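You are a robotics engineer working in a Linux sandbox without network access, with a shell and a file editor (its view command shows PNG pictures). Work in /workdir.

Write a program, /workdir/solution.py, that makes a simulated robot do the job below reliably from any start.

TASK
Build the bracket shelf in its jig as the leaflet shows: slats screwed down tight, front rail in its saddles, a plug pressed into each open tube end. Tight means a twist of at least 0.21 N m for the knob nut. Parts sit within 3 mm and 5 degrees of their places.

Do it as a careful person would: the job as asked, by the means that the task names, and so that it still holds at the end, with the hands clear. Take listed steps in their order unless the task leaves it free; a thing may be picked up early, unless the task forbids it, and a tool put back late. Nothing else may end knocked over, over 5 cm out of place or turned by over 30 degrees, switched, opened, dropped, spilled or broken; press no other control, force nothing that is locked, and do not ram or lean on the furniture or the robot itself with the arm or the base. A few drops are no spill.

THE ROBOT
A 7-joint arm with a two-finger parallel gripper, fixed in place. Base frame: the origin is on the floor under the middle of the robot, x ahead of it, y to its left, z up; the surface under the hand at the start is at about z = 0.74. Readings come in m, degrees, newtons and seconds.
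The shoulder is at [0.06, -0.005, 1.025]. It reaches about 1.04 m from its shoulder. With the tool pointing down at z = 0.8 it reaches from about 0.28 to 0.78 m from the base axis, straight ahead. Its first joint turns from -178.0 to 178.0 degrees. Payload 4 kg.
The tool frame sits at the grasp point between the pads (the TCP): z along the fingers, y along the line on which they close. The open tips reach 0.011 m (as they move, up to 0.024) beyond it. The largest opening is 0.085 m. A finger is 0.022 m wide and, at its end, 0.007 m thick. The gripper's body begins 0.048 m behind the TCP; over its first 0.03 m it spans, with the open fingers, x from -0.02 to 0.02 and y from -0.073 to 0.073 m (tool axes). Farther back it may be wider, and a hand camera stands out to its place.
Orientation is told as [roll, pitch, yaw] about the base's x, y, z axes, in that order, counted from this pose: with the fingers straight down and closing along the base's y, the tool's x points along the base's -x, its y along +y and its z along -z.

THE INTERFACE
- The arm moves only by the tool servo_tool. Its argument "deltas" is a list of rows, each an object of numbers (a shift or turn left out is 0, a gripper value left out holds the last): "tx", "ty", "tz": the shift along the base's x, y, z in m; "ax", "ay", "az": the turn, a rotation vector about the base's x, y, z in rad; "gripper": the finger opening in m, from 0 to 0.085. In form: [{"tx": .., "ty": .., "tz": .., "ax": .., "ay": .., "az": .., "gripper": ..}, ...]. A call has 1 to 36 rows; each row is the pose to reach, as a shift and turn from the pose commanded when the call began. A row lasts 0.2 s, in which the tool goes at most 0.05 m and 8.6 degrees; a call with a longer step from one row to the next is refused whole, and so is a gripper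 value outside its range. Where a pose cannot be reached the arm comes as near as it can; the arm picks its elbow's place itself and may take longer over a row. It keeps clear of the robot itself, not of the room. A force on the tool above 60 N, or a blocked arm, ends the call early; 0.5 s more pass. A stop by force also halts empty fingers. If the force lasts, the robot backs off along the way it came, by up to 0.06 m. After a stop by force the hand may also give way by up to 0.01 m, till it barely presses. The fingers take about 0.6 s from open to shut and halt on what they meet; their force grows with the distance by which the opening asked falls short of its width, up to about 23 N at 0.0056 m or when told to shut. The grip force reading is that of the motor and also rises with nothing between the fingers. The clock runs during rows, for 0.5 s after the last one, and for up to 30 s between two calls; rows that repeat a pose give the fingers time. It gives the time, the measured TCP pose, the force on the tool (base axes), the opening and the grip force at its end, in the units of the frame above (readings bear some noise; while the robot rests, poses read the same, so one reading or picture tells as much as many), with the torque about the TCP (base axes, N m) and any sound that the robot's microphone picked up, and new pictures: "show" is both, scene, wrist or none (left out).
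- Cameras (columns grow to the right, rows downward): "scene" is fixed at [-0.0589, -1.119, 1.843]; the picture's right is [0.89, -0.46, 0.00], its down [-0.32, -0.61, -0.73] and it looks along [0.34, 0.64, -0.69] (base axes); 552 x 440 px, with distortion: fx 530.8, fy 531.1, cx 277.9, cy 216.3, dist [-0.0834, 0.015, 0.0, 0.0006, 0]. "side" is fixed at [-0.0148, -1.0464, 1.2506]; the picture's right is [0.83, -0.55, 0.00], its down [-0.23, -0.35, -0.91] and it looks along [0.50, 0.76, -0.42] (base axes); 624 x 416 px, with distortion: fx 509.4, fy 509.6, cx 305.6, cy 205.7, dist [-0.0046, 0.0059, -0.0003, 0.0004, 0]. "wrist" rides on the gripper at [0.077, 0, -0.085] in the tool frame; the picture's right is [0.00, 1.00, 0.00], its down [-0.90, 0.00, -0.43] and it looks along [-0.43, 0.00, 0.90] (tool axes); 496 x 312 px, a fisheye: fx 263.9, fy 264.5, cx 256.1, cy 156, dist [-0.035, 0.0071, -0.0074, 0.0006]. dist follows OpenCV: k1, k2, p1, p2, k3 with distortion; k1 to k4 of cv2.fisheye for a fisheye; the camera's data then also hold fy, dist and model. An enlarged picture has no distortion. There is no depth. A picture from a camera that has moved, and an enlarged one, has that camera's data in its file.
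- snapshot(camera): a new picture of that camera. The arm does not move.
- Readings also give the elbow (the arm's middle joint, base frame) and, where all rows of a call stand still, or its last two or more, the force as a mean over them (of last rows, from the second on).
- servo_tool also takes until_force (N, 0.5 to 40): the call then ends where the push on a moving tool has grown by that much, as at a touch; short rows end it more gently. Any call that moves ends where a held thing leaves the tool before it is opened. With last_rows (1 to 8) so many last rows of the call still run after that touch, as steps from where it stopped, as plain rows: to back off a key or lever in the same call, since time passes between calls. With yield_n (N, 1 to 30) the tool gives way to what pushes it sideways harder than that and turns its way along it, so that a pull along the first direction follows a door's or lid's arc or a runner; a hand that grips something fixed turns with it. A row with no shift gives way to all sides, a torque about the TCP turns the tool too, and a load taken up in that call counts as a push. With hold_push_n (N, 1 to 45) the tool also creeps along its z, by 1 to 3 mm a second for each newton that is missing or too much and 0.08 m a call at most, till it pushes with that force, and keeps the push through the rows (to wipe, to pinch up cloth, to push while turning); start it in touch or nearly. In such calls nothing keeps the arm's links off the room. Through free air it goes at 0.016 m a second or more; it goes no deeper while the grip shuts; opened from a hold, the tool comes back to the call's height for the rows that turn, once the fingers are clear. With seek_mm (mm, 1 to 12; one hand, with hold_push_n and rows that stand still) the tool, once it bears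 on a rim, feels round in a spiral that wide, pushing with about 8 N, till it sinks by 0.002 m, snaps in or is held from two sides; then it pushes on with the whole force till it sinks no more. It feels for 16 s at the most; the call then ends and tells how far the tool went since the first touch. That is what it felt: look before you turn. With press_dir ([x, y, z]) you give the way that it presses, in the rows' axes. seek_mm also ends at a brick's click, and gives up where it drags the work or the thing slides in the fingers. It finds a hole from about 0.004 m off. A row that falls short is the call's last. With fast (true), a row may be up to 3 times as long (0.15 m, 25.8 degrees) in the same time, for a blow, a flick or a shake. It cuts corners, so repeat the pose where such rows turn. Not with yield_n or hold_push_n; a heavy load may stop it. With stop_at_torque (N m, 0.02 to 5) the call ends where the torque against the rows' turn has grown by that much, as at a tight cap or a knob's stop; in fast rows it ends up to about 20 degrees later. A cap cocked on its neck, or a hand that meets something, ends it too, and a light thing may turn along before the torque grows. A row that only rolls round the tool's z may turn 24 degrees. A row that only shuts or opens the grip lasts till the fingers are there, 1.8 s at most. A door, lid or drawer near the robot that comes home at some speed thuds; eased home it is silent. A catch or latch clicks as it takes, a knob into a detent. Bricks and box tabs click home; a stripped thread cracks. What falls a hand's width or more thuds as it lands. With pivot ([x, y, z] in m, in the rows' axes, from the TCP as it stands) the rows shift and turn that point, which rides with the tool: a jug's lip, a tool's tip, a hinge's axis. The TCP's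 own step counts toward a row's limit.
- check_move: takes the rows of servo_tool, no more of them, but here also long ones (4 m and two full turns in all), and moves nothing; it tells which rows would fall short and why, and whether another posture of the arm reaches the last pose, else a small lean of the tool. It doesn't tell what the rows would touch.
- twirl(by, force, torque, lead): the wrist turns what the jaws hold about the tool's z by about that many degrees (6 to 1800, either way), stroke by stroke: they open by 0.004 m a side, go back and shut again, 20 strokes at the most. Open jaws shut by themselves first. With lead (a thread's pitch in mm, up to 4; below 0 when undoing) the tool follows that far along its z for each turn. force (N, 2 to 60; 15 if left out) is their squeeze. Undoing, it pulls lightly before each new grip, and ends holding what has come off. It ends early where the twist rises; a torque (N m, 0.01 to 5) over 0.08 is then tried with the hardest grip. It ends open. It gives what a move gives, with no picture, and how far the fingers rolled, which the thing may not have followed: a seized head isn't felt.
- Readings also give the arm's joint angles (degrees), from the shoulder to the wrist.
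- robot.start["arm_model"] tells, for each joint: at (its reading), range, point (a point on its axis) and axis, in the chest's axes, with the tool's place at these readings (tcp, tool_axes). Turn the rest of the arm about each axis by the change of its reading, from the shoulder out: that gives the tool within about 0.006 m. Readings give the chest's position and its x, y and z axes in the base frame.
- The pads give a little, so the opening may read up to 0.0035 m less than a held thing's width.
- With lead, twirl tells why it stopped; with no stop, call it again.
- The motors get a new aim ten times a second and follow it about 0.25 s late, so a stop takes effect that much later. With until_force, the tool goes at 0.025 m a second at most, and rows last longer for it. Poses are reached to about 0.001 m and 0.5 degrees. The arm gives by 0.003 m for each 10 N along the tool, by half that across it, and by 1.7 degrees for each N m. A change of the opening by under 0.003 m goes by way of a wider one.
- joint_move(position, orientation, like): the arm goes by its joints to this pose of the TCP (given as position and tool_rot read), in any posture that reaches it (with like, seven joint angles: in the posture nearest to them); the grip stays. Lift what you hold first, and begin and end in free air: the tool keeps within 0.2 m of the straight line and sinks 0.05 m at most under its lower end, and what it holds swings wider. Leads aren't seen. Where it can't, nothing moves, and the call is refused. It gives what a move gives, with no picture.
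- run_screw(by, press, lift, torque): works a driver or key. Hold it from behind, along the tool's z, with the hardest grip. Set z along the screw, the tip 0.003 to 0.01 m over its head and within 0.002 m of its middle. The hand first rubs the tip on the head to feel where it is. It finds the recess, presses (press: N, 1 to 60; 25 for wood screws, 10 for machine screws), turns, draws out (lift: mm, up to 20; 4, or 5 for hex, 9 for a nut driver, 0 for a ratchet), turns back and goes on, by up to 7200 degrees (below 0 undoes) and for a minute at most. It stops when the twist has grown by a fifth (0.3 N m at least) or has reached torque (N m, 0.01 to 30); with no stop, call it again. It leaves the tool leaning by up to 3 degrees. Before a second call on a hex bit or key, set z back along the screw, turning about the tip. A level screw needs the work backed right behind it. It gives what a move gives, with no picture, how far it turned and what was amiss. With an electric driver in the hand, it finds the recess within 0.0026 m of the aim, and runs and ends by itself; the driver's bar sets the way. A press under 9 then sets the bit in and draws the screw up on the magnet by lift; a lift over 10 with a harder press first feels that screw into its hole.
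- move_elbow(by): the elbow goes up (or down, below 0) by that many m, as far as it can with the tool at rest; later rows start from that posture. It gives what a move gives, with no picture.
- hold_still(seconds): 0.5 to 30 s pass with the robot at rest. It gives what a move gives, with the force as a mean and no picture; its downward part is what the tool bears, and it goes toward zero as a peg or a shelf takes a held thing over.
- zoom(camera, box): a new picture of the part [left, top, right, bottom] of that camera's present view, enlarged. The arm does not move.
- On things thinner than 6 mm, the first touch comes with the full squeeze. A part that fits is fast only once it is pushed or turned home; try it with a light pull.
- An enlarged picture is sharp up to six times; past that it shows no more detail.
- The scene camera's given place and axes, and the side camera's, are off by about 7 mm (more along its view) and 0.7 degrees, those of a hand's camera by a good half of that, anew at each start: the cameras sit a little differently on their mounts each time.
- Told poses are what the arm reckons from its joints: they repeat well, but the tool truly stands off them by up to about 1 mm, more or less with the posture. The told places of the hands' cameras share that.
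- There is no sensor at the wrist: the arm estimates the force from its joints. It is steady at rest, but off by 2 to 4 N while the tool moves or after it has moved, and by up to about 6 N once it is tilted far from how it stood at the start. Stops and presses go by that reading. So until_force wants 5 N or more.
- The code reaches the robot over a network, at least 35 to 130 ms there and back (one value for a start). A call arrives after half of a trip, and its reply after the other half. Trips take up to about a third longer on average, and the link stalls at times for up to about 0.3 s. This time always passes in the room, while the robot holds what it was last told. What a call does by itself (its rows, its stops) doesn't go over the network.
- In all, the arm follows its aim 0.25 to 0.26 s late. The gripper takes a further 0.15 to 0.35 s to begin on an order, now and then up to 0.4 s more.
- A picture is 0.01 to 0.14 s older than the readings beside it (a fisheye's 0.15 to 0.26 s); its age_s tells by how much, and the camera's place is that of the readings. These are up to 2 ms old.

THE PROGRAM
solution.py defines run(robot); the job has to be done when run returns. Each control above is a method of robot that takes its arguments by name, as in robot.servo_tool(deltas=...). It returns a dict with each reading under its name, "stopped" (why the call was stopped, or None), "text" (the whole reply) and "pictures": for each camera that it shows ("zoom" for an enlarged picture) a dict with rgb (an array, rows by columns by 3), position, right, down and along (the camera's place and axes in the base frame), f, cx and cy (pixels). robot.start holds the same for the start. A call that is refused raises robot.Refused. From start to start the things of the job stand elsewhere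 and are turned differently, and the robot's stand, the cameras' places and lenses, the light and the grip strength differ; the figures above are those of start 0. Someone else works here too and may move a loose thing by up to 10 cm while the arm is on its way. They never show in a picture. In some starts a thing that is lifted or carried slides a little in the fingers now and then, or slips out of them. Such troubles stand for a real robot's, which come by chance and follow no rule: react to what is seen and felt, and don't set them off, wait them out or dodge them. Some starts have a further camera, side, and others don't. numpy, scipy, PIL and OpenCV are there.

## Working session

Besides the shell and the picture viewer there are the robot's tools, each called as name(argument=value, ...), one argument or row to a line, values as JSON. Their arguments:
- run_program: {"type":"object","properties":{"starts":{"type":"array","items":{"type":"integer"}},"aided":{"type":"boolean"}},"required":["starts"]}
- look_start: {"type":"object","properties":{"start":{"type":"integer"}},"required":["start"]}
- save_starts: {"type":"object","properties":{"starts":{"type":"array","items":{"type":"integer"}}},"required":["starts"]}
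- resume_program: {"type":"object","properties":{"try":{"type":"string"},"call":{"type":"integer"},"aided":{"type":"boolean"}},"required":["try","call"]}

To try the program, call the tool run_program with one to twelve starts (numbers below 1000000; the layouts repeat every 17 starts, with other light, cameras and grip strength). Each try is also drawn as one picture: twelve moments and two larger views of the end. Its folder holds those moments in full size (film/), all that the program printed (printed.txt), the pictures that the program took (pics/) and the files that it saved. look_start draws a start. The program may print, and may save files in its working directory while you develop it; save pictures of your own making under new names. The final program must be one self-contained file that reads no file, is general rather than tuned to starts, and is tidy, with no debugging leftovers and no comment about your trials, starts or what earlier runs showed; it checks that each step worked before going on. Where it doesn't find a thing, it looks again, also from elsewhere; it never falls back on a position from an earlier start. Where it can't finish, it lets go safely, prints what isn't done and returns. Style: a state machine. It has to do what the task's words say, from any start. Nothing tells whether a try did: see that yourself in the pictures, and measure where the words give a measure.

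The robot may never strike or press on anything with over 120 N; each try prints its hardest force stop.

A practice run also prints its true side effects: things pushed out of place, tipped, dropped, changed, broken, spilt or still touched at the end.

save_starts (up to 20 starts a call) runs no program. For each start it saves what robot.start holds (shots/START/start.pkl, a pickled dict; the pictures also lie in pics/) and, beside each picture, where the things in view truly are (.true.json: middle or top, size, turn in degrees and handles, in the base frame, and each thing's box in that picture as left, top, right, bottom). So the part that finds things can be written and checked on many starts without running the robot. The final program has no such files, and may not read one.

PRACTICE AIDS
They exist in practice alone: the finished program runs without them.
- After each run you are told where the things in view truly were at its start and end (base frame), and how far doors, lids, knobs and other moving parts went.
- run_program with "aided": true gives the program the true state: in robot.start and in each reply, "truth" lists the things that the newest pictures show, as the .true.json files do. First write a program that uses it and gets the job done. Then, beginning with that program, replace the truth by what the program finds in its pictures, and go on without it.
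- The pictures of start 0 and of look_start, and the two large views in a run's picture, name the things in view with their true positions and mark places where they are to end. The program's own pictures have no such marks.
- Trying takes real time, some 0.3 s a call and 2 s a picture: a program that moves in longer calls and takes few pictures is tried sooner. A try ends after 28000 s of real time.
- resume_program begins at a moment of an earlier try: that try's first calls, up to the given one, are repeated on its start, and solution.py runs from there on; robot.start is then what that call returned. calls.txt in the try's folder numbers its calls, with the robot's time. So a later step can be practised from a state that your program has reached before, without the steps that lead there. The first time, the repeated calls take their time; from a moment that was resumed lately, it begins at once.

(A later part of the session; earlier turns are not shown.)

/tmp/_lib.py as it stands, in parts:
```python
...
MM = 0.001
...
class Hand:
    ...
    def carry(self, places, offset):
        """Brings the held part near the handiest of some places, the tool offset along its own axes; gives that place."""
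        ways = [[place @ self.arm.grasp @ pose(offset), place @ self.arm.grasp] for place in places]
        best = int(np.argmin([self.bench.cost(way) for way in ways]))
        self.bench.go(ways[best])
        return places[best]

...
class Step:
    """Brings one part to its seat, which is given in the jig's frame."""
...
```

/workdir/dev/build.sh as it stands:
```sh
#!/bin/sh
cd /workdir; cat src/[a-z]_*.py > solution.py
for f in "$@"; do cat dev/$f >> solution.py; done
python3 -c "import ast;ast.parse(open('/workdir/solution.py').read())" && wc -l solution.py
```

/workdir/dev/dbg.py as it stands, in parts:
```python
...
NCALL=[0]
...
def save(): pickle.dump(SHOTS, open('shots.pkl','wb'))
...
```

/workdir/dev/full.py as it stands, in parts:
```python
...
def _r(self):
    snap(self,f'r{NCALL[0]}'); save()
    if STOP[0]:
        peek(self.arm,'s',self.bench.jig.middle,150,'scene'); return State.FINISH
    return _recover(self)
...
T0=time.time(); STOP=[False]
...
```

```bash
cd /workdir; cat src/f_bench.py src/g_hand.py
```

```text
# ---------------------------------------------------------------- the bench and what lies on it

TABLE = shift(z=0.74)


def blue(tint):
    return ramp(-tint[..., 1] - tint[..., 2], -0.2, 0.5)


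# The cues below take tints that are counted from the bench top's.

def steel(tint):
    warmth = tint[..., 1] + tint[..., 2]
    return np.minimum(ramp(warmth, -0.1, -0.3), ramp(warmth, -0.85, -0.6))


def pine(tint):
    return ramp(tint[..., 2], 0.04, 0.13)


def red(tint):
    return ramp(tint[..., 1], 0.2, 0.5)


def black(tint):
    return np.minimum(ramp(tint[..., 0], -0.3, -0.6), steel(tint - 0.05))


def paper(tint):
    return np.minimum(ramp(tint[..., 1] + tint[..., 2], -0.05, -0.2), ramp(tint[..., 0], -0.4, -0.1))


class Kind:
    """A kind of part: its shape, in how many turns about z that is the same, its looks, and the ways it can lie."""

    def __init__(self, name, count, shape, symmetry, cue, tone, rests):
        self.name, self.count, self.shape, self.symmetry = name, count, shape, symmetry
        self.cue, self.tone, self.rests = cue, np.array(tone), rests


PLUG_UPRIGHT = shift(z=0.020)
PLUG_LYING = shift(z=0.0122) @ turn("y", -77.5)

BRACKETS = Kind("bracket", 2, BRACKET, 1, steel, WARMER,
                [(shift(0.11, 0.11 * face, 0.0125) @ turn("x", 90 * face), range(0, 360, 3)) for face in (-1, 1)])
SLATS = Kind("slat", 2, SLAT, 2, pine, (0, -0.2, -0.9), [(np.eye(4), range(0, 180, 2))])
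RAILS = Kind("rail", 1, RAIL, 2, steel, WARMER, [(np.eye(4), range(0, 180, 2))])
KNOBS = Kind("knob", 4, KNOB, 5, red, LESS_RED, [(np.eye(4), [0])])
PLUGS = Kind("plug", 6, PLUG, 4, black, (0.6, 0.55, 0.55), [(PLUG_UPRIGHT, range(0, 90, 10))])
KINDS = BRACKETS, SLATS, RAILS, KNOBS, PLUGS


class Part(Thing):
    """A part of the shelf; it is loose until it has been built in."""

    def __init__(self, kind, place):
        super().__init__(kind.shape, place)
        self.kind, self.loose = kind, True

    @property
    def upright(self):
        return self.place[2, 2] > 0.95


class Bench:
    """Knows where things are, finds out by looking, and takes the hand about among them."""

    def __init__(self, arm):
        self.arm, self.planner = arm, arm.planner
        self.jig, self.top, self.walls = (Thing(shape, np.eye(4)) for shape in (JIG, BENCH, WALLS))
        self.fixtures, self.parts = [self.jig, self.top, self.walls], []
        self.wood = None

    def things(self, *left_out):
        return [thing for thing in self.fixtures + self.parts if thing is not self.arm.held and thing not in left_out]

    def loose(self, kind):
        return [part for part in self.parts if part.kind is kind and part.loose and part is not self.arm.held]

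    def go(self, tools):
        """Takes the tool to the first of some poses, in a posture from which it can follow the rest."""
        arm, things = self.arm, self.things()
        _, joints = self.planner.posture(tools, arm.joints, arm.balls(), things)
        if joints is None:
            raise Setback("the arm cannot reach the place")
        arm.travel(tools[0], joints, things)

    def cost(self, tools, onward=()):
        """How awkward it is for the arm to follow some poses and then the handiest of some onward ways."""
        balls, things = self.arm.balls(), self.things()
        cost, joints = self.planner.posture(tools, self.arm.joints, balls, things)
        if joints is None or not onward:
            return cost
        return cost + min(self.planner.posture(way, joints, balls, things)[0] for way in onward)

    def free_spots(self, room):
        """Places on the bench top with that much room about them, the nearest to the hand first."""
        x0, x1, y0, y1 = BENCH_AREA
        grid = np.mgrid[x0 + room:x1 - room:0.025, y0 + room:y1 - room:0.025, 0.01:0.02:1].reshape(3, -1).T
        points = apply(self.jig.place, grid)
        free = self.planner.gaps(points[:, None], room, self.things(self.top)) > 0
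        nearness = norm(points[free] - self.arm.tool[:3, 3], axis=1)
        return [self.jig.place @ shift(x, y) for x, y, _ in grid[free][np.argsort(nearness)]]

    def look_at(self, target, distance, yaws, leans, points=None):
        """A view of a place from the handiest of some directions, or None if none can be reached."""
        tools = [viewpoint(target, distance, yaw, lean) for yaw in yaws for lean in leans]
        gaps = self.planner.hand_gap(tools, self.arm.balls(), self.things())
        costs = [self.cost([tool]) if gap > 0.02 else np.inf for tool, gap in zip(tools, gaps)]
        if not np.isfinite(min(costs)):
            return None
        self.go([tools[np.argmin(costs)]])
        return self.arm.look(points)

    def tour(self):
        """Views of the jig from all sides and of the whole bench top."""
        stops = (((-0.075, 0, 0.08), 0.36, (180,), (20, 30)), ((-0.10, -0.42, 0), 0.40, (-135, -90, -45), (0, 12)),
                 ((-0.06, -0.20, 0), 0.40, (-135, -90, -45), (0, 12)), ((-0.075, 0, 0.08), 0.32, (-110, -90), (15, 25)),
                 ((-0.24, -0.05, 0), 0.40, (-90, -45, 0), (0, 12)), ((-0.075, 0, 0.08), 0.34, (-20, 0, 20), (-20, -10, 0)),
                 ((-0.12, 0.42, 0), 0.40, (-45, 0, 45), (0, 12)), ((-0.10, 0.22, 0), 0.40, (0, 45), (0, 12)),
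                 ((-0.075, 0, 0.08), 0.32, (45, 65), (15, 25)))
        unseen = Thing(UNSEEN, self.jig.place)
        self.fixtures.append(unseen)
        try:
            views = [self.look_at(self.jig.place @ pose(point), *way) for point, *way in stops]
        finally:
            self.fixtures.remove(unseen)
        return [view for view in views if view]

    def place_jig(self, place):
        self.jig.place = self.top.place = self.walls.place = place

    def spot_jig(self, picture):
        """Finds about where the jig stands from a picture of the whole scene."""
        view = View(picture, camera_place(picture))
        found = Plan([view], TABLE, (0, 1.0, -0.9, 0.6), 0.011, 0.006).search(blue, JIG, np.eye(4), range(0, 360, 5), band=0.015)
        if not found:
            raise Setback("the jig is not in sight")
        turned = [found[0][1] @ about((-0.078, 0, 0), turn("z", angle)) for angle in (0, 90, 180, 270)]
        self.place_jig(max((cover(view, blue(tints(view.rgb)), JIG, place) for place in turned), key=lambda pair: pair[0])[1])

    def calibrate(self, views):
        """Finds the jig exactly, and how the hand camera sits: the jig tells its turn, the fingers its shift."""
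        place = cover(views[0], blue(tints(views[0].rgb)), JIG, self.jig.place)[1]
        place, agreement, error = fit(views, JIG, place, (10, 10, 1, 0, 0, 2), (15, 10, 6, 4, 2), WARMER,
                                      mount_doubt=(4, 4, 5, 0.5, 0.5, 0.5))
        for _ in range(3):
            fingers = [View(view.picture, MOUNT @ self.arm.mount_error @ error) for view in views]
            shifted = fit(fingers, pad_edges(self.arm.opening), np.eye(4), np.zeros(6), (2, 1, 0.7), BRIGHTER,
                          mount_doubt=(2, 2, 2, 0, 0, 0))[2]
            for view in views:
                view.camera = view.camera @ shifted
            place, agreement, turned = fit(views, JIG, place, (3, 3, 3, 0.1, 0.1, 1), (3, 1.5, 1.5), WARMER,
                                           mount_doubt=(0, 0, 0, 0.5, 0.5, 0.5))
            error = error @ shifted @ turned
        if agreement < 0.5:
            raise Setback("the jig is not where the scene camera shows it")
        self.place_jig(place)
        self.arm.mount_error = self.arm.mount_error @ error

    def find_leaflet(self, views):
        plan = Plan(views, self.jig.place, BENCH_AREA, 0, 0.004, [self.jig])
        self.wood = np.median(plan.tints[plan.seen], axis=0)
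        feet = plan.search(lambda tint: paper(tint - self.wood), LEAFLET_FOOT, np.eye(4), range(-30, 31, 2), band=0.012)
        fits = [fit(views, LEAFLET, foot @ LEAFLET_LEAN, (10, 10, 0, 0, 2, 3), (20, 10, 5, 3), things=[self.jig], axes=foot)
                for _, foot in feet[:5]]
        place, agreement, _ = max(fits, key=lambda result: result[1], default=(None, 0, None))
        if agreement > 0.45:
            self.fixtures.append(Thing(LEAFLET, place))

    def standing(self, *left_out):
        """What rises far enough from the bench to hide things."""
        return [thing for thing in self.things(self.top, self.walls, *left_out)
                if thing.corners[:, 2].max() > self.jig.place[2, 3] + 0.06]

    def refine(self, part, views, doubt=3.0):
        """Corrects the place of a part that is at rest; gives the agreement."""
        views = sorted(views, key=lambda view: norm(view.camera[:3, 3] - part.middle))[:3]
        spin = 30 if part.kind is KNOBS else 4
        on_bench = part.corners[:, 2].max() < self.jig.place[2, 3] + 0.04
        tilt, tone = (0, part.kind.tone) if on_bench else (2, np.zeros(3))
        place, agreement, _ = fit(views, part.shape, part.place, (doubt, doubt, 0.7, tilt, tilt, spin), (2 * doubt, doubt, 2, 1.2, 1),
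                                  tone, self.standing(part), axes=pose(part.middle, self.jig.place[:3, :3]))
        if agreement > 0.45:
            part.place = place
        return agreement

    def find_parts(self, views, kinds=KINDS, area=BENCH_AREA):
        """Adds the parts that lie in an area and are not yet known."""
        plan = Plan(views, self.jig.place, area, 0.02, 0.003, self.standing())
        for kind in kinds:
            found = [pair for rest, turns in kind.rests
                     for pair in plan.search(lambda tint: kind.cue(tint - self.wood), kind.shape, rest, turns)]
            for score, place in sorted(found, key=lambda pair: -pair[0]):
                part = Part(kind, place)
                points = apply(place, kind.shape.points(0.008))
                overlap = max((np.mean(other.shape.distance(apply(inv(other.place), points)) < 0.002) for other in self.parts), default=0)
                if sum(other.kind is kind for other in self.parts) == kind.count or score < 0.45:
                    break
                if overlap < 0.15 and self.refine(part, views, 4.0) > 0.45:
                    self.parts.append(part)

    def survey(self):
        """Looks over the whole bench and finds the loose parts anew; the first time, the jig and the leaflet too."""
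        self.arm.open_to(0.085)
        views = self.tour()
        if len(views) < 4:
            raise Setback("the bench cannot be looked over")
        first = self.wood is None
        if first:
            self.calibrate(views)
            self.find_leaflet(views)
        self.parts = [part for part in self.parts if not part.loose or self.refine(part, views) > 0.45]
        self.find_parts(views)
        if first:
            self.fixtures += [Thing(PEDESTAL, plug.place) for plug in self.loose(PLUGS)]


# ---------------------------------------------------------------- handling parts

def from_above(point, yaw, width):
    """A grasp straight down with the fingertips at a point and the camera towards yaw."""
    return pose(point) @ turn("z", yaw) @ DOWN @ shift(z=-fingertip(width))


class Grip:
    """A way to take a part.

    grasps are poses of the tool in the part's frame, the best first. The hand comes with
    that opening, takes a last look from hover away, and shuts on that width.
    """

    def __init__(self, grasps, width, opening, hover):
        self.grasps, self.width, self.opening, self.hover = grasps, width, opening, hover


BRACKET_BY_SIDE = Grip([shift(-0.076, -face * 0.0095, 0.1875) @ turn("x", -90 * face) @ from_above((0, 0, 0), yaw, 0.025)
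                        for yaw in (0, 180) for face in (1, -1)], 0.025, 0.045, 0.1)
BRACKET_BY_TOP = Grip([from_above((-0.076, 0, 0.179), 0, 0.025)], 0.025, 0.06, 0.09)
SLAT_BY_EDGES = Grip([from_above((x, 0, z), 0, 0.055) for z in (0.003, 0.0075) for x in (0.032, 0.05, 0.01)], 0.055, 0.065, 0.08)
RAIL_BY_MIDDLE = Grip([from_above((x, 0, 0.008), 0, 0.025) for x in (0, 0.03)], 0.025, 0.042, 0.1)
KNOB_BY_HEAD = Grip([from_above((0, 0, 0.009), yaw, 0.029) for yaw in (90, -90)], 0.029, 0.045, 0.06)
PLUG_BY_TOP = Grip([from_above((0, 0, 0.002), 0, 0.025)], 0.025, 0.042, 0.05)
PLUG_ASLANT = Grip([shift(-0.003, 0, 0.0105) @ turn("y", 50) @ from_above((0, 0, 0), 180, 0.025)], 0.025, 0.042, 0.05)
PLUG_BY_SIDE = Grip([shift(-0.0095, 0, 0.0135) @ turn("y", 90) @ from_above((0, 0, 0), 180, 0.025)], 0.025, 0.042, 0.05)


class Hand:
    """Picks parts up, keeps an eye on them, and lets them go."""

    def __init__(self, arm, bench):
        self.arm, self.bench = arm, bench
        self.origin = None      # the place that the held part was taken from

    def choose(self, part, grip, goals):
        """The part's place and a grasp on it that is clear of other things and handy here and at one of the goals."""
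        bench, options = self.bench, []
        wide, shut, others = hand_balls(grip.opening), hand_balls(grip.width), bench.things(part, bench.top)
        for place, (rank, grasp) in itertools.product(spun(part.place, part.kind.symmetry), enumerate(grip.grasps)):
            tool = place @ grasp
            way = [tool @ shift(z=-back) for back in (grip.hover, 0.6 * grip.hover, 0.03, 0.015, 0)]
            gap = min(bench.planner.hand_gap(way, wide, others).min(), bench.planner.hand_gap([tool], shut, others)[0])
            if gap > 1.2 * MM and tool[2, 2] < -0.3 and bench.planner.hand_gap([tool], shut, [bench.top])[0] > 0.5 * MM:
                options.append((2 * rank + 60 / (gap / MM + 1), [way[0], tool, raised(tool, 0.06)], place, grasp))
        best = np.inf, None
        for penalty, way, place, grasp in sorted(options, key=lambda option: option[0]):
            if penalty < best[0]:
                onward = [[raised(goal @ grasp, 0.05), goal @ grasp] for goal in goals]
                best = min(best, (penalty + bench.cost(way, onward), (place, grasp)), key=lambda pair: pair[0])
        if best[1] is None:
            raise Setback(f"the {part.kind.name} cannot be reached")
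        return best[1]

    def pick(self, part, grip, goals=()):
        """Takes a part that is to go to one of some places, after a last look at it from just above."""
        arm, bench = self.arm, self.bench
        part.place, grasp = self.choose(part, grip, goals)
        arm.open_to(grip.opening)
        tool = part.place @ grasp
        bench.go([tool @ shift(z=-grip.hover), tool, raised(tool, 0.06)])
        if bench.refine(part, [arm.look(part.corners)], 2.5) < 0.45:
            raise Setback(f"the {part.kind.name} is no longer where it was seen")
        tool = part.place @ grasp
        arm.line(tool @ shift(z=-0.035))
        if arm.feel(tool, 10):
            raise Setback(f"the fingers met something beside the {part.kind.name}")
        arm.open_to(0)
        if not -0.004 < arm.opening - grip.width < 0.002:
            raise Setback(f"the fingers shut to {arm.opening / MM:.0f} mm on the {part.kind.name}")
        self.origin = part.place
        arm.held, arm.grasp = part, grasp @ pose((inv(tool) @ arm.tool)[:3, 3] * [1, 0, 1])
        arm.line(raised(arm.aim, 0.05), step=0.012)

    def carry(self, places, offset):
        """Brings the held part near the handiest of some places, the tool offset along its own axes; gives that place."""
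        ways = [[place @ self.arm.grasp @ pose(offset), place @ self.arm.grasp] for place in places]
        best = int(np.argmin([self.bench.cost(way) for way in ways]))
        self.bench.go(ways[best])
        return places[best]

    def check_grasp(self, view):
        """Corrects how the held part sits in the fingers, where it may have slid or pivoted."""
        arm, part = self.arm, self.arm.held
        expected, pads = arm.aim @ inv(arm.grasp), arm.aim @ shift(z=0.015)
        spin = 10 if part.kind is KNOBS else 1
        fits = [fit([view], part.shape, expected, (1.5, 0.5, 1, 0.5, 1, spin), (3, 2, 1, 0.7), axes=pads)]
        if fits[0][1] < 0.8:
            fits += [fit([view], part.shape, pads @ shift(z=sag) @ turn("y", pivot) @ inv(pads) @ expected,
                         (4, 0.5, 3, 0.5, 4, spin), (8, 5, 3, 2, 1, 0.7), axes=pads) for sag in (0, 0.005) for pivot in (0, -8, 8)]
        place, agreement, _ = max(fits, key=lambda result: result[1] + 0.08 * (result is fits[0]))
        if agreement < 0.4:
            raise Setback(f"the {part.kind.name} has shifted in the fingers")
        part.place, arm.grasp = place, inv(place) @ arm.aim

    def lower(self, place, above, force):
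        """Sets the held part down from that far above a place; tells how far short of it the part has stopped."""
        arm = self.arm
        goal = place @ arm.grasp
        arm.settle(raised(goal, above))
        arm.feel(raised(goal, -0.003), force, step=0.004)
        return arm.short_of(goal, (0, 0, -1))

    def release(self, back=0.05):
        """Opens the fingers and draws them back."""
        arm = self.arm
        if arm.held:
            arm.held.place = arm.tool @ inv(arm.grasp)
        arm.open_to(min(arm.opening + 0.016, 0.065))
        arm.held = None
        arm.line(arm.aim @ shift(z=-back), step=0.015)

    def put_at(self, place):
        """Sets the held part down at a place where it rests by itself."""
        part = self.arm.held
        self.bench.go([raised(place @ self.arm.grasp, 0.05), place @ self.arm.grasp])
        if self.lower(place, 0.015, 6) > 0.012:
            raise Setback(f"something is in the way of the {part.kind.name}")
        self.release()
        part.place = place

    def put_down(self, rest, room, next_grasp):
        """Lays the held part on a free spot of the bench top, the way rest says, handy for the next grasp."""
        arm, bench = self.arm, self.bench
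        balls, others = arm.balls(arm.opening + 0.02), bench.things(bench.top)
        best = np.inf, None
        for rank, spot in enumerate(bench.free_spots(room)[::4]):
            if 2 * rank > best[0] - 10:
                break
            for place in (turned @ rest for turned in spun(spot, 8)):
                way, onward = ([raised(tool, 0.05), tool, tool @ shift(z=-0.05)] for tool in (place @ arm.grasp, place @ next_grasp))
                if bench.planner.hand_gap(way + onward, balls, others).min() > 0.015:
                    best = min(best, (2 * rank + bench.cost(way, [onward]), place), key=lambda pair: pair[0])
        if best[1] is None:
            raise Setback(f"there is no free spot for the {arm.held.kind.name}")
        self.put_at(best[1])
```

```bash
cd /workdir; cat src/h_steps.py src/i_machine.py; cat dev/dbg.py dev/full.py dev/stop.py dev/res.py dev/show.py dev/lib.py
```

```text
# ---------------------------------------------------------------- the leaflet's steps

SIDES = {"left": 1, "right": -1}


class Step:
    """Brings one part to its seat, which is given in the jig's frame."""

    kind = grip = None

    def __init__(self, hand, name, seat):
        self.hand, self.arm, self.bench = hand, hand.arm, hand.bench
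        self.name, self.local_seat = name, seat
        self.part, self.done = None, False

    @property
    def seat(self):
        return self.bench.jig.place @ self.local_seat

    @property
    def seats(self):
        """The places at which the part sits right."""
        return spun(self.seat, self.kind.symmetry)

    def preference(self, part):
        """Of the loose parts, the one for which this is least is taken."""
        return norm(part.middle - self.bench.jig.middle)

    def fetch(self):
        self.hand.pick(self.part, self.grip, self.seats)

    def fit(self):
        raise NotImplementedError

    def check(self):
        """Looks whether the part sits where it belongs."""
        self.judge([self.arm.look(self.part.corners)])

    def judge(self, views):
        part = self.part
        seat = min(self.seats, key=lambda seat: apart(seat, part.place)[1])
        place, agreement, _ = fit(views, part.shape, seat, (2, 2, 1, 1, 1, 30 if self.kind is KNOBS else 1), (5, 3, 1.5, 1),
                                  things=self.bench.things(part), axes=pose(Thing(part.shape, seat).middle))
        distance = norm(Thing(part.shape, place).middle - Thing(part.shape, seat).middle)
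        print("judge", self.name, round(distance / MM, 1), round(agreement, 2))
        if agreement < 0.4 or distance > 0.003:
            raise Setback(f"the {self.kind.name} is not seen at its place")
        part.place = seat

    def locate(self, view, shape, place, doubt=(2, 2, 0.7)):
        """Where a shape near the seat is as the hand now sees it; doubt counts along the jig's axes."""
        found, agreement, _ = fit([view], shape, place, (*doubt, 0, 0, 0), (2 * max(doubt), 3, 1.5, 0.7),
                                  things=[self.arm.held, *(part for part in self.bench.things() if part.shape is SLAT)],
                                  axes=self.bench.jig.place)
        if agreement < 0.35:
            raise Setback(f"the place for the {self.kind.name} is not where it should be")
        return found


class SetBracket(Step):
    kind, grip = BRACKETS, BRACKET_BY_TOP

    def fork(self, part):
        """Where a bracket that lies on one of its faces is stood up: across the fork on that side."""
        face = np.sign(part.place[2, 1])
        return (self.bench.jig.place @ shift(-0.171, face * 0.11, 0.198) @ turn("z", face * 12) @ turn("y", 5)
                @ shift(0.12, 0, -0.175))

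    def fetch(self):
        if not self.part.upright:
            self.stand_up()
        super().fetch()

    def stand_up(self):
        """Takes the bracket by its side and stands it in a fork of the jig, where it can be taken from above."""
        arm, hand, rest = self.arm, self.hand, self.fork(self.part)
        hand.pick(self.part, BRACKET_BY_SIDE, [rest])
        self.bench.go([raised(rest @ arm.grasp, 0.06), rest @ arm.grasp])
        hand.check_grasp(arm.look())
        goal = rest @ arm.grasp
        arm.line(raised(goal, 0.012))
        if not arm.feel(raised(goal, -0.005), 10) or arm.short_of(goal, (0, 0, -1)) > 0.005:
            raise Setback("the bracket did not come down in the fork")
        hand.release()
        arm.line(raised(arm.aim, 0.1))

    def fit(self):
        arm, seat = self.arm, self.seat
        hover = seat @ shift(-0.025, 0, 0.05) @ arm.grasp
        if apart(arm.aim, hover)[0] < 0.1:
            arm.line(hover)
        else:
            self.bench.go([hover, seat @ arm.grasp])
        self.hand.check_grasp(arm.look())
        leaning = shift(x=-0.0015) @ about((0, 0, 0.1875), turn("y", -2.5)) @ arm.grasp
        arm.line(seat @ shift(-0.015, 0, 0.034) @ arm.grasp)
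        arm.settle(raised(seat @ leaning, 0.034))
        if not arm.feel(raised(seat @ leaning, 0.016), 15):
            arm.feel(raised(seat @ arm.grasp, -0.002), 15)
        if arm.short_of(seat @ arm.grasp, (0, 0, -1)) > 0.003:
            raise Setback("the bracket's foot did not go into its socket")
        self.hand.release(back=0.09)


class PressPlug(Step):
    """Presses a plug into an end of a tube that the jig backs."""

    kind = PLUGS

    def __init__(self, hand, name, tube, end):
        super().__init__(hand, name, max(spun(tube.local_seat @ end, 4), key=lambda seat: seat[2, 0]))
        self.tube, self.level = tube, self.local_seat[2, 0] > 0.5
        self.grip = PLUG_BY_SIDE if self.level else PLUG_BY_TOP

    @property
    def seats(self):
        return [self.seat] if self.level else super().seats

    def preference(self, part):
        return norm(part.middle[:2]) + (part.upright == self.level)

    def fetch(self):
        if self.level and self.part.upright:
            self.hand.pick(self.part, PLUG_ASLANT)
            self.hand.put_down(PLUG_LYING, 0.07, self.grip.grasps[0])
        super().fetch()

    def fit(self):
        arm, tube = self.arm, self.tube
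        seat = self.hand.carry(self.seats, (0.045, 0, -0.012) if self.level else (-0.025, 0, -0.03))
        view = arm.look(np.vstack([apply(place, PLUG.points(1)) for place in (seat, arm.aim @ inv(arm.grasp))]))
        self.hand.check_grasp(view)
        mouth = self.locate(view, tube.kind.shape, tube.seat) @ inv(tube.seat) @ seat

        def tool(out, up=0.0):
            return raised(mouth @ shift(z=out) @ arm.grasp, up)

        arm.line(tool(0.028))
        arm.settle(tool(0.018))
        arm.heard = ""
        self.press(tool, -mouth[:3, 2])
        if "snap" not in arm.heard:
            arm.line(tool(0.03), step=0.005)
            raise Setback("the plug did not snap in")
        self.hand.release()

    def press(self, tool, way):
        arm = self.arm
        arm.feel(tool(-0.001), 6, step=0.003)
        if arm.short_of(tool(0), way) > 0.004:
            arm.follow([arm.aim] * 10, hold_push_n=12, seek_mm=3, press_dir=way.tolist())
        for overshoot in (0.005, 0.008):
            if "snap" not in arm.heard and arm.short_of(tool(0), way) < 0.004:
                arm.follow([pose(overshoot * way) @ arm.tool] * 2)
        arm.follow([arm.tool])

    def check(self):
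        self.judge([self.arm.look(apply(self.seat, 1.5 * PLUG.points(1)))])


class PressRailPlug(PressPlug):
    """The rail is loose in its saddles: the plug bears down on it so that it stays put under the push."""

    def press(self, tool, way):
        arm = self.arm
        arm.line(tool(0, 0.0005), step=0.003, rest=2)
        unloaded, pushed = arm.reading["mean force"][2], 0.0
        for down in (0.006, 0.008):
            arm.follow([tool(-pushed, -down / 2)] + [tool(-pushed, -down)] * 3)
            if arm.reading["mean force"][2] - unloaded < 5:
                break
            arm.follow([tool(-pushed - push, -down) for push in (0.002, 0.004, 0.006, 0.006)])
            pushed = -arm.short_of(tool(0), way)
            if "snap" in arm.heard:
                break
        arm.follow([raised(arm.tool, 0.0005)])
        if "snap" in arm.heard:
            arm.settle(pose((self.seat @ arm.grasp)[:3, 3], arm.aim[:3, :3]))


class LaySlat(Step):
    kind, grip = SLATS, SLAT_BY_EDGES

    def fit(self):
        arm = self.arm
        seat = self.hand.carry(self.seats, (0, -0.04, -0.05))
        self.hand.check_grasp(arm.look())
        stud = seat @ shift(x=0.11)
        view = arm.look(apply(stud, [(0, 0, 0), (0, 0, 0.028), (0, 0.04, 0.065), (0, 0.07, 0.065)]))
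        self.hand.check_grasp(view)
        seat = self.locate(view, STUD, stud) @ shift(x=-0.11)
        if self.hand.lower(seat, 0.032, 8) > 0.004:
            arm.follow([arm.aim] * 10, hold_push_n=10, seek_mm=3)
        if arm.short_of(seat @ arm.grasp, (0, 0, -1)) > 0.003:
            raise Setback("the slat did not go down over its studs")
        self.hand.release(back=0.08)


class ScrewKnob(Step):
    kind, grip = KNOBS, KNOB_BY_HEAD
    TORQUE = 0.32

    @property
    def seats(self):
        return spun(self.seat, 8)

    def fit(self):
        arm = self.arm
        seat = self.hand.carry(self.seats, (-0.025, 0, -0.03))
        view = arm.look(np.vstack([apply(seat, [(0, 0, 0), (0, 0, 0.013)]), apply(arm.aim @ inv(arm.grasp), 1.4 * KNOB.points(1))]))
        self.hand.check_grasp(view)
        seat = raised(self.locate(view, STUD, raised(seat, -0.015)), 0.015)
        arm.line(raised(seat @ arm.grasp, 0.022))
        if self.hand.lower(seat, 0.016, 6) > 0.009:
            arm.follow([arm.aim] * 6, hold_push_n=8, seek_mm=3)
        if arm.short_of(seat @ arm.grasp, (0, 0, -1)) > 0.009:
            raise Setback("the knob did not go over its stud")
        arm.held, self.part.place = None, seat
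        for _ in range(6):
            reason = arm.call("twirl", by=1800, lead=1.0, torque=self.TORQUE)["stopped"]
            arm.aim = arm.tool
            if reason:
                break
        self.hand.release(back=0.04)
        if "torque asked for" not in (reason or ""):
            raise Setback(f"the knob did not come tight: {reason}")

    def check(self):
        self.judge([self.arm.look(apply(self.seat, 1.6 * KNOB.points(1)))])


class LayRail(Step):
    kind, grip = RAILS, RAIL_BY_MIDDLE

    def fit(self):
        seat = self.hand.carry(self.seats, (0, 0, -0.05))
        self.hand.check_grasp(self.arm.look())
        if self.hand.lower(seat, 0.018, 8) > 0.003:
            raise Setback("the rail did not go down between its saddles")
        self.hand.release()

    def check(self):
        self.judge([self.bench.look_at(self.seat, 0.25, (90, -90), (0, 10, -10))])


def leaflet(hand):
    """The steps in the leaflet's order."""
    brackets = {side: SetBracket(hand, f"{side} bracket", shift(0, sign * 0.11, 0.012)) for side, sign in SIDES.items()}
    rows = dict(zip(("back", "front"), STUDS_X))
    rail = LayRail(hand, "front rail", shift(SADDLE_X, 0, 0.212) @ turn("z", 90))
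    return [
        *brackets.values(),
        *(PressPlug(hand, f"plug in the {side} {name}", bracket, end)
          for name, end in (("upright", UPRIGHT_END), ("arm", ARM_END)) for side, bracket in brackets.items()),
        *(LaySlat(hand, f"{row} slat", shift(x, 0, 0.212) @ turn("z", 90)) for row, x in rows.items()),
        *(ScrewKnob(hand, f"{row} {side} knob nut", shift(x, sign * 0.11, 0.227)) for row, x in rows.items() for side, sign in SIDES.items()),
        rail,
        *(PressRailPlug(hand, f"plug in the rail's {side} end", rail, end) for side, end in zip(SIDES, RAIL_ENDS)),
    ]


# ---------------------------------------------------------------- the state machine

State = enum.Enum("State", "ORIENT CHOOSE SEARCH FETCH FIT CHECK RECOVER INSPECT FINISH END")


class Job:
    """Each state is a method that gives the next state; a setback leads to RECOVER."""

    TRIES = 6

    def __init__(self, robot):
        self.arm = Arm(robot)
        self.bench = Bench(self.arm)
        self.hand = Hand(self.arm, self.bench)
        self.steps, self.step, self.setbacks = leaflet(self.hand), None, 0

    def run(self, state=State.ORIENT):
        while state is not State.END:
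            try:
                state = getattr(self, state.name.lower())()
            except Setback as setback:
                print(f"{self.step.name if self.step else 'looking round'}: {setback}")
                self.setbacks += 1
                state = State.RECOVER if self.setbacks < self.TRIES else State.FINISH

    def orient(self):
        """Finds the jig and everything on the bench."""
        self.bench.spot_jig(self.arm.robot.start["pictures"]["scene"])
        self.bench.survey()
        return State.CHOOSE

    def choose(self):
        """Takes the first step that is not done, and a part for it."""
        self.step = step = next((step for step in self.steps if not step.done), None)
        if step is None:
            return State.INSPECT
        step.part = min(self.bench.loose(step.kind), key=step.preference, default=None)
        return State.FETCH if step.part else State.SEARCH

    def search(self):
        self.bench.survey()
        if not self.bench.loose(self.step.kind):
            raise Setback(f"no {self.step.kind.name} is in sight")
        return State.CHOOSE

    def fetch(self):
        self.step.fetch()
        return State.FIT

    def fit(self):
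        self.step.fit()
        return State.CHECK

    def check(self):
        self.step.check()
        self.step.done, self.step.part.loose, self.setbacks = True, False, 0
        return State.CHOOSE

    def recover(self):
        """Frees the hand."""
        arm = self.arm
        if self.bench.wood is None:
            return State.ORIENT
        if arm.held and arm.opening > 0.01:
            arm.feel(raised(arm.aim, 0.04), 15)
            self.hand.put_at(self.hand.origin)
        else:
            arm.held = None
            self.hand.release()
        return State.SEARCH

    def inspect(self):
        return State.FINISH

    def finish(self):
        for step in self.steps:
            if not step.done:
                print(f"not done: {step.name}")
        return State.END


def run(robot):
    Job(robot).run()

import pickle, time
np.set_printoptions(precision=4, suppress=True, linewidth=170)
SHOTS = []
def xyh(T): return np.r_[T[:3,3]*1000, heading(T)].round(2)
def six(T): return np.r_[T[:3,3]*1000, np.degrees(Rotation.from_matrix(T[:3,:3]).as_rotvec())].round(2)
def tail(r): return ' | '.join(l[:200] for l in r['text'].split('\n') if l.strip() and (':' not in l[:16] or any(k in l for k in ('stop','press','sound','heard'))) and not l.startswith('joints allow'))
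_look = Arm.look
def _rec(self, *a, **k):
    v = _look(self, *a, **k)
    SHOTS.append(dict(name=f"{len(SHOTS)}", rgb=v.picture['rgb'], f=v.picture['f'], picture={k_:x for k_,x in v.picture.items()}, camera=v.camera.copy(), mount=self.mount_error.copy(), tool=self.aim.copy(), opening=self.opening, t=self.reading['t'], call=NCALL[0]))
    return v
Arm.look = _rec
_call = Arm.call
NCALL=[0]
VERBOSE=[True]
def _logged(self, control, **k):
    r = _call(self, control, **k); NCALL[0]+=1
    if VERBOSE[0] and 'position' in r:
        opts={a:b for a,b in k.items() if a not in('deltas','position','orientation','like')}
        print(f"  [{NCALL[0]}] {control[:5]} {len(k.get('deltas',[])) or ''} {opts or ''} t={r['t']} p={np.round(np.array(r['position'])*1000,1).tolist()} F={r['ft_force']} w={r['gripper_width']*1000:.1f}".replace(', ',' '), tail(r))
    return r
Arm.call = _logged
def save(): pickle.dump(SHOTS, open('shots.pkl','wb'))
SCENE_CAMS={}
def peek(arm, name, pt, half=40, cam='side'):
    if cam not in SCENE_CAMS: SCENE_CAMS[cam]=arm.robot.snapshot(camera=cam)['pictures'][cam]; NCALL[0]+=1
    p=SCENE_CAMS[cam]; u=View(p,camera_place(p)).pixels(np.array([pt]))[0]
    u=np.clip(u,[half,half*0.7],np.array(p['rgb'].shape[1::-1])-[half,half*0.7])
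    z=arm.robot.zoom(camera=cam,box=[int(u[0]-half),int(u[1]-half*0.7),int(u[0]+half),int(u[1]+half*0.7)])['pictures']['zoom']; NCALL[0]+=1
    SHOTS.append(dict(name=f"{len(SHOTS)}{name}", rgb=z['rgb'], f=z['f'], picture=z, camera=camera_place(z), call=NCALL[0]))
import io, base64, zlib
def _names():
    return {id(v):k for k,v in globals().items() if isinstance(v,(type,Shape,Kind,Grip)) or callable(v) and getattr(v,'__globals__',None) is globals()}
def snap(job,name):
    names=_names(); robot=job.arm.robot
    class P(pickle.Pickler):
        def persistent_id(s,o):
            return 'ROBOT' if o is robot else names.get(id(o))
    f=io.BytesIO(); job.arm.reading={k:v for k,v in job.arm.reading.items() if k!='pictures'}
    job.arm.lens=dict(job.arm.lens,rgb=job.arm.lens['rgb']*0); P(f).dump((job,NCALL[0]))
    open(f'state_{name}.pkl','wb').write(f.getvalue()); print('STATE',name,'call',NCALL[0],'t',job.arm.reading['t'])
def restore(robot):
    class U(pickle.Unpickler):
        def persistent_load(s,k): return robot if k=='ROBOT' else globals()[k]
    jobs=[U(io.BytesIO(zlib.decompress(base64.b64decode(s)))).load() for s in STATE]
    job,NCALL[0]=min(jobs,key=lambda j:abs(j[0].arm.reading['t']-robot.start.get('t',0))+100*norm(np.array(j[0].arm.reading['position'])-robot.start.get('position',0)))
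    return job
_fit=fit
def fit(views,shape,place,doubt,*a,**k):
    r=_fit(views,shape,place,doubt,*a,**k)
    if VERBOSE[0] and len(views)==1:
        ax=k.get('axes'); ax=place if ax is None else ax
        print('  fit',_names().get(id(shape)),six(inv(ax)@r[0]@inv(place)@ax),round(r[1],2))
        if SHOTS: SHOTS[-1].setdefault('fits',[]).append((_names().get(id(shape)),r[0],place))
    return r

_choose=Job.choose; _recover=Job.recover
NS=[0]
def _c(self):
    k=sum(s.done for s in self.steps); NS[0]+=1; snap(self,f'{k}c{NCALL[0]}'); save(); print('cpu',round(time.process_time()),'wall',round(time.time()-T0)); return _choose(self)
def _r(self):
    snap(self,f'r{NCALL[0]}'); save()
    if STOP[0]:
        peek(self.arm,'s',self.bench.jig.middle,150,'scene'); return State.FINISH
    return _recover(self)
Job.choose=_c; Job.recover=_r
T0=time.time(); STOP=[False]
def run(robot):
    try:
        if 'STATE' in globals(): restore(robot).run(State[BEGIN])
        else: Job(robot).run()
    finally:
        save()
STOP[0]=True
import sys,base64,zlib,re
out=[]
for a in sys.argv[1:]:
    run,name=a.split(':')
    out.append(base64.b64encode(zlib.compress(open(f'/workdir/runs/{run}/state_{name}.pkl','rb').read())).decode())
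    print(run,[l.strip() for l in open(f'/workdir/runs/{run}/printed.txt') if l.startswith(f'STATE {name} ')])
open('/workdir/dev/state.py','w').write(f"\nSTATE={out!r}\n")
exec(open('/workdir/dev/lib.py').read())
# usage: show.py cols scale run:idx,idx ... (idx may be negative or a:b); suffix n for no overlay
cols=int(sys.argv[1]); scale=float(sys.argv[2]); ims=[]; names=[]
for a in sys.argv[3:]:
    run,sel=a.split(':',1); S=pickle.load(open(f'/workdir/runs/{run}/shots.pkl','rb')); V=load(run)
    for t in sel.split(','):
        plain=t.endswith('n'); t=t.rstrip('n')
        idx=range(len(S))[slice(*[int(x) if x else None for x in t.split(':')])] if ':' in t else [int(t)%len(S)]
        for i in idx:
            items=[] if plain else [(globals()[n],p) for n,p,_ in S[i].get('fits',[]) if n in globals()]
            ims.append(draw(V[i],items,scale)); names.append(f"{run[:3]}/{run.split('start')[1]} #{S[i]['name']} c{S[i]['call']}")
mont(ims,cols,names)
import glob, pickle, json, time, sys
src = "".join(open(f).read() for f in sorted(glob.glob('/workdir/src/[a-z]_*.py')))
open('/tmp/_lib.py','w').write(src)
exec(compile(src, '/tmp/_lib.py', 'exec'))
np.set_printoptions(precision=4, suppress=True, linewidth=170)
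sys.path.insert(0,'/workdir/dev')
from mont import mont
def start(k): return pickle.load(open(f'/workdir/shots/{k}/start.pkl','rb'))
def truth(k):
    seen=[]
    for f in glob.glob(f'/workdir/shots/{k}/pics/*.true.json'):
        for t in json.load(open(f))['things']:
            if not any(s['name']==t['name'] and s['centre']==t['centre'] for s in seen): seen.append(t)
    return seen
def xyh(T): return np.r_[T[:3,3]*1000, heading(T)].round(2)
def six(T): return np.r_[T[:3,3]*1000, np.degrees(Rotation.from_matrix(T[:3,:3]).as_rotvec())].round(2)
def draw(view, items, scale=1, things=()):
    im=np.ascontiguousarray(view.picture['rgb'])
    if scale!=1: im=cv2.resize(im,None,fx=scale,fy=scale,interpolation=cv2.INTER_CUBIC)
    else: im=im.copy()
    for shape,place in items:
        m=Match(view,shape,place,0.001,np.zeros(3),things)
        if m.count:
            for u in ((view.pixels(apply(place,m.points))+0.5)*scale-0.5).round().astype(int):
                if 0<=u[0]<im.shape[1] and 0<=u[1]<im.shape[0]: im[u[1],u[0]]=(0,255,0)
    return im
def load(run, mount=None):
    S=pickle.load(open(f'/workdir/runs/{run}/shots.pkl','rb')); V=[]
    for s in S:
        if 'tool' in s:
            cam=s['camera'] if mount is None else s['camera']@inv(s['mount'])@mount
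            v=View(s['picture'],cam,Thing(hand_shape(s['opening']+0.002),s['tool'])); v.tool=s['tool']; v.opening=s['opening']
        else: v=View(s['picture'],s['camera'])
        v.name=s['name']; V.append(v)
    return V
def coarse(run):
    l=[l for l in open(f'/workdir/runs/{run}/printed.txt') if l.startswith('coarse')][0]
    a=[float(x) for x in l.split('[')[1].split(']')[0].split()]
    return shift(*np.array(a[:3])*MM)@turn('z',a[3])
def edge_report(items, shape, reach=2.5, tone=np.zeros(3), least=8):
    """items: (view, place). Prints per straight edge the median outward miss in mm."""
    groups={}
    for vi,(view,place) in enumerate(items):
        m=Match(view,shape,place,reach*MM,tone,())
        if m.count<5: continue
        from scipy.spatial import cKDTree
        e=shape.edges[m.index]
        d=norm(view.camera[:3,3]-apply(place,m.points),axis=1)
        miss=-m.misses(place)/view.focal[0]*d*1000
        for row,x,c,imp in zip(e,miss,m.clear,m.importance):
            if c<0.8 or imp<0.9: continue
            ax=np.abs(np.cross(row[3:6],row[6:9]))
            key=tuple('-' if ax[i]>0.99 else f'{row[i]*1000:.1f}' for i in range(3)) if ax.max()>0.99 and np.abs(row[3:9]).sum()<2.01 else ('round',f'{row[0]*100:.0f}' if abs(row[0])>0.03 else '',f'{row[2]*1000:.0f}')
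            groups.setdefault(key+('hole' if row[10] else '',),{}).setdefault(vi,[]).append(x)
    for k,g in sorted(groups.items()):
        if sum(map(len,g.values()))>=least: print(' '.join(f'{x:>7}' for x in k),' '.join(f'{vi}:{np.median(v):+.2f}' for vi,v in g.items() if len(v)>1))
def state(run,name):
    class R:
        start={}
    class U(pickle.Unpickler):
        def persistent_load(s,k): return R if k=='ROBOT' else globals()[k]
    return U(open(f'/workdir/runs/{run}/state_{name}.pkl','rb')).load()[0]
```

```bash
cd /workdir; python3 - <<'E'
import re
p='dev/dbg.py'; s=open(p).read()
s=s.replace("SHOTS = []\n","SHOTS = []\nLOG=open('log.txt','a',buffering=1)\ndef log(*a): print(*a,file=LOG)\n",1)
s=s.replace("print(f\"  [{NCALL[0]}]","log(f\"  [{NCALL[0]}]").replace("print('STATE'","log('STATE'").replace("print('  fit'","log('  fit'")
open(p,'w').write(s)
p='dev/full.py'; s=open(p).read()
s=s.replace("print('cpu'","log('== next; cpu'")
s=s.replace("def _r(self):\n","def _r(self):\n    print('  (call',NCALL[0],'t',self.arm.reading['t'],')'); log('== RECOVER')\n")
s=s.replace("    finally:\n        save()","    finally:\n        save(); print('end: calls',NCALL[0],'cpu',round(time.process_time()),'wall',round(time.time()-T0))")
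open(p,'w').write(s)
p='dev/res.py'; s=open(p).read()
s=s.replace("""print(run,[l.strip() for l in open(f'/workdir/runs/{run}/printed.txt') if l.startswith(f'STATE {name} ')])""","print(run,name)")
s=s.replace("""for a in sys.argv[1:]:""","""begin='CHOOSE'
for a in sys.argv[1:]:
    if ':' not in a: begin=a; continue""").replace('''f"\\nSTATE={out!r}\\n"''','''f"\\nSTATE={out!r}\\nBEGIN={begin!r}\\n"''')
open(p,'w').write(s)
p='src/h_steps.py'; s=open(p).read()
s=s.replace("""        print("judge", self.name, round(distance / MM, 1), round(agreement, 2))\n""","")
s=s.replace("seat = self.hand.carry(self.seats, (0, -0.04, -0.05))","seat = self.hand.carry(self.seats, (0, -0.05, -0.05))")
s=s.replace("[(0, 0, 0), (0, 0, 0.028), (0, 0.04, 0.065), (0, 0.07, 0.065)]","[(0, 0, 0), (0, 0, 0.028), (0, 0.05, 0.065), (0, 0.08, 0.065)]")
open(p,'w').write(s)
E
cat dev/res.py; grep -n "fit PLUG" runs/035_start*/printed.txt | head -60; ls runs/035_start2
```

```text
import sys,base64,zlib,re
out=[]
begin='CHOOSE'
for a in sys.argv[1:]:
    if ':' not in a: begin=a; continue
    run,name=a.split(':')
    out.append(base64.b64encode(zlib.compress(open(f'/workdir/runs/{run}/state_{name}.pkl','rb').read())).decode())
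    print(run,name)
open('/workdir/dev/state.py','w').write(f"\nSTATE={out!r}\nBEGIN={begin!r}\n")
runs/035_start2/printed.txt:115:  fit PLUG [ 1.24 -1.74 -0.15  0.   -0.   -0.37] 0.53
runs/035_start2/printed.txt:123:  fit PLUG [ 0.99  0.53 -0.38  0.03  0.21 -0.06] 0.9
runs/035_start2/printed.txt:132:  fit PLUG [-0.98  0.71  0.39  0.09  0.12 -0.2 ] 0.95
runs/035_start2/printed.txt:139:  fit PLUG [-0.75 -0.86 -0.19  0.   -0.    0.3 ] 0.52
runs/035_start2/printed.txt:147:  fit PLUG [ 0.67  0.45 -0.24  0.05 -0.06 -0.58] 0.97
runs/035_start2/printed.txt:157:  fit PLUG [-0.41  0.53  0.26  0.13 -0.19 -0.02] 0.97
runs/035_start2/printed.txt:165:  fit PLUG [-0.12 -0.72 -0.33  0.   -0.   -0.87] 0.67
runs/035_start2/printed.txt:182:  fit PLUG [ 0.29  0.13 -0.1   0.    0.    0.62] 0.65
runs/035_start2/printed.txt:192:  fit PLUG [-1.34  0.5   1.18 -0.04  1.56 -0.09] 0.89
runs/035_start2/printed.txt:202:  fit PLUG [ 1.22 -0.1   0.01 -0.07 -0.06 -0.04] 1.0
runs/035_start2/printed.txt:212:  fit PLUG [-0.64 -0.73 -0.39  0.   -0.    0.27] 0.58
runs/035_start2/printed.txt:227:  fit PLUG [-0.04  1.97 -0.03  0.   -0.    0.17] 0.64
runs/035_start2/printed.txt:237:  fit PLUG [-0.96  0.54  1.28 -0.05  0.27  0.15] 0.86
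runs/035_start2/printed.txt:247:  fit PLUG [-0.25 -0.57  0.1   0.22  0.35  0.06] 1.0
runs/035_start3/printed.txt:119:  fit PLUG [-0.29 -1.66 -0.17  0.    0.   -0.36] 0.53
runs/035_start3/printed.txt:128:  fit PLUG [ 0.05  0.33 -0.3   0.08  0.06 -0.32] 0.9
runs/035_start3/printed.txt:137:  fit PLUG [-1.15 -0.42  0.33 -0.15  0.06 -0.16] 0.95
runs/035_start3/printed.txt:144:  fit PLUG [-0.46 -0.95 -0.14  0.    0.    0.18] 0.56
runs/035_start3/printed.txt:153:  fit PLUG [ 0.24  0.45 -0.57  0.09  0.5  -0.07] 0.88
runs/035_start3/printed.txt:163:  fit PLUG [-1.46  0.94  0.22  0.08  0.1  -0.12] 0.94
runs/035_start3/printed.txt:171:  fit PLUG [-0.34 -1.15 -0.55  0.    0.   -1.51] 0.65
runs/035_start3/printed.txt:187:  fit PLUG [-0.21  0.49 -0.13 -0.   -0.   -0.3 ] 0.65
runs/035_start3/printed.txt:197:  fit PLUG [-0.    0.63 -0.07  0.03 -0.49  0.53] 0.89
runs/035_start3/printed.txt:206:  fit PLUG [ 0.66 -0.11 -0.19 -0.01 -0.1  -0.05] 0.95
runs/035_start3/printed.txt:216:  fit PLUG [ 0.07 -0.35 -0.36  0.    0.    0.77] 0.67
runs/035_start3/printed.txt:233:  fit PLUG [ 0.03  0.17 -0.24 -0.   -0.    0.28] 0.64
runs/035_start3/printed.txt:243:  fit PLUG [-1.29  0.39  1.21 -0.05  1.23 -0.1 ] 0.95
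runs/035_start4/printed.txt:114:  fit PLUG [-0.43 -1.06 -0.28 -0.    0.   -0.76] 0.57
runs/035_start4/printed.txt:123:  fit PLUG [ 0.11  0.39  0.02  0.09  0.16 -0.43] 0.95
runs/035_start4/printed.txt:132:  fit PLUG [-0.74 -0.07  0.09 -0.17  0.12  0.04] 0.94
runs/035_start4/printed.txt:139:  fit PLUG [ 1.91 -0.37 -0.07 -0.   -0.   -0.19] 0.61
runs/035_start4/printed.txt:147:  fit PLUG [ 2.16  0.33  0.24  0.    0.55 -0.5 ] 0.92
runs/035_start4/printed.txt:157:  fit PLUG [-0.56  0.02  0.21 -0.14  0.08 -0.06] 0.95
runs/035_start4/printed.txt:167:  fit PLUG [-0.75  0.24 -0.44 -0.    0.   -0.04] 0.87
runs/035_start4/printed.txt:184:  fit PLUG [ 0.15  0.78 -0.24  0.    0.    0.41] 0.73
runs/035_start4/printed.txt:194:  fit PLUG [-0.56  0.4   0.27 -0.06  0.67  0.28] 0.84
runs/035_start5/printed.txt:116:  fit PLUG [-1.56 -0.96 -0.08  0.   -0.    0.44] 0.48
runs/035_start5/printed.txt:124:  fit PLUG [ 0.49  0.36 -0.24  0.01  0.31  0.11] 0.82
runs/035_start5/printed.txt:133:  fit PLUG [-1.69 -0.09  0.43 -0.01  0.13 -0.26] 0.94
runs/035_start5/printed.txt:140:  fit PLUG [-2.46 -1.21  0.05 -0.   -0.   -1.35] 0.47
runs/035_start5/printed.txt:148:  fit PLUG [ 0.58  0.38  0.92  0.04  0.04 -0.28] 0.88
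runs/035_start5/printed.txt:157:  fit PLUG [-0.6   1.64  0.34  0.15 -0.04  0.  ] 0.95
runs/035_start5/printed.txt:165:  fit PLUG [-0.24 -0.98 -0.47 -0.    0.   -0.74] 0.52
runs/035_start5/printed.txt:180:  fit PLUG [ 0.75 -0.68 -0.02 -0.   -0.    0.01] 0.57
runs/035_start5/printed.txt:191:  fit PLUG [-1.05  0.38  1.32 -0.07  0.51 -0.03] 0.83
runs/035_start5/printed.txt:201:  fit PLUG [ 0.96  0.7   0.05 -0.11 -0.11  0.  ] 0.99
runs/035_start5/printed.txt:211:  fit PLUG [-0.82  0.09 -0.38  0.   -0.   -0.01] 0.81
runs/035_start5/printed.txt:228:  fit PLUG [0.33 0.8  0.09 0.   0.   0.3 ] 0.58
runs/035_start5/printed.txt:237:  fit PLUG [ 0.18  0.6  -0.88 -0.01 -0.34  0.6 ] 0.87
calls.txt
film
film.png
pics
printed.txt
shots.pkl
solution.py
state_0c29.pkl
state_1c69.pkl
state_2c111.pkl
state_3c132.pkl
state_4c153.pkl
state_5c194.pkl
state_6c235.pkl
state_7c259.pkl
state_r275.pkl
```

```bash
cd /workdir; sed -i 's/expected, (1.5, 0.5, 1, 0.5, 1, spin), (3, 2, 1, 0.7), axes=pads/expected, (1.5, 0.5, 0.4, 0.5, 1, spin), (3, 2, 1, 0.7), axes=pads/' src/g_hand.py
cat >> dev/dbg.py <<'E'
_judge=Step.judge
def _j(self,views):
    log('  judge',self.name); return _judge(self,views)
Step.judge=_j
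E
dev/build.sh dbg.py full.py stop.py
```

```text
1561 solution.py
```

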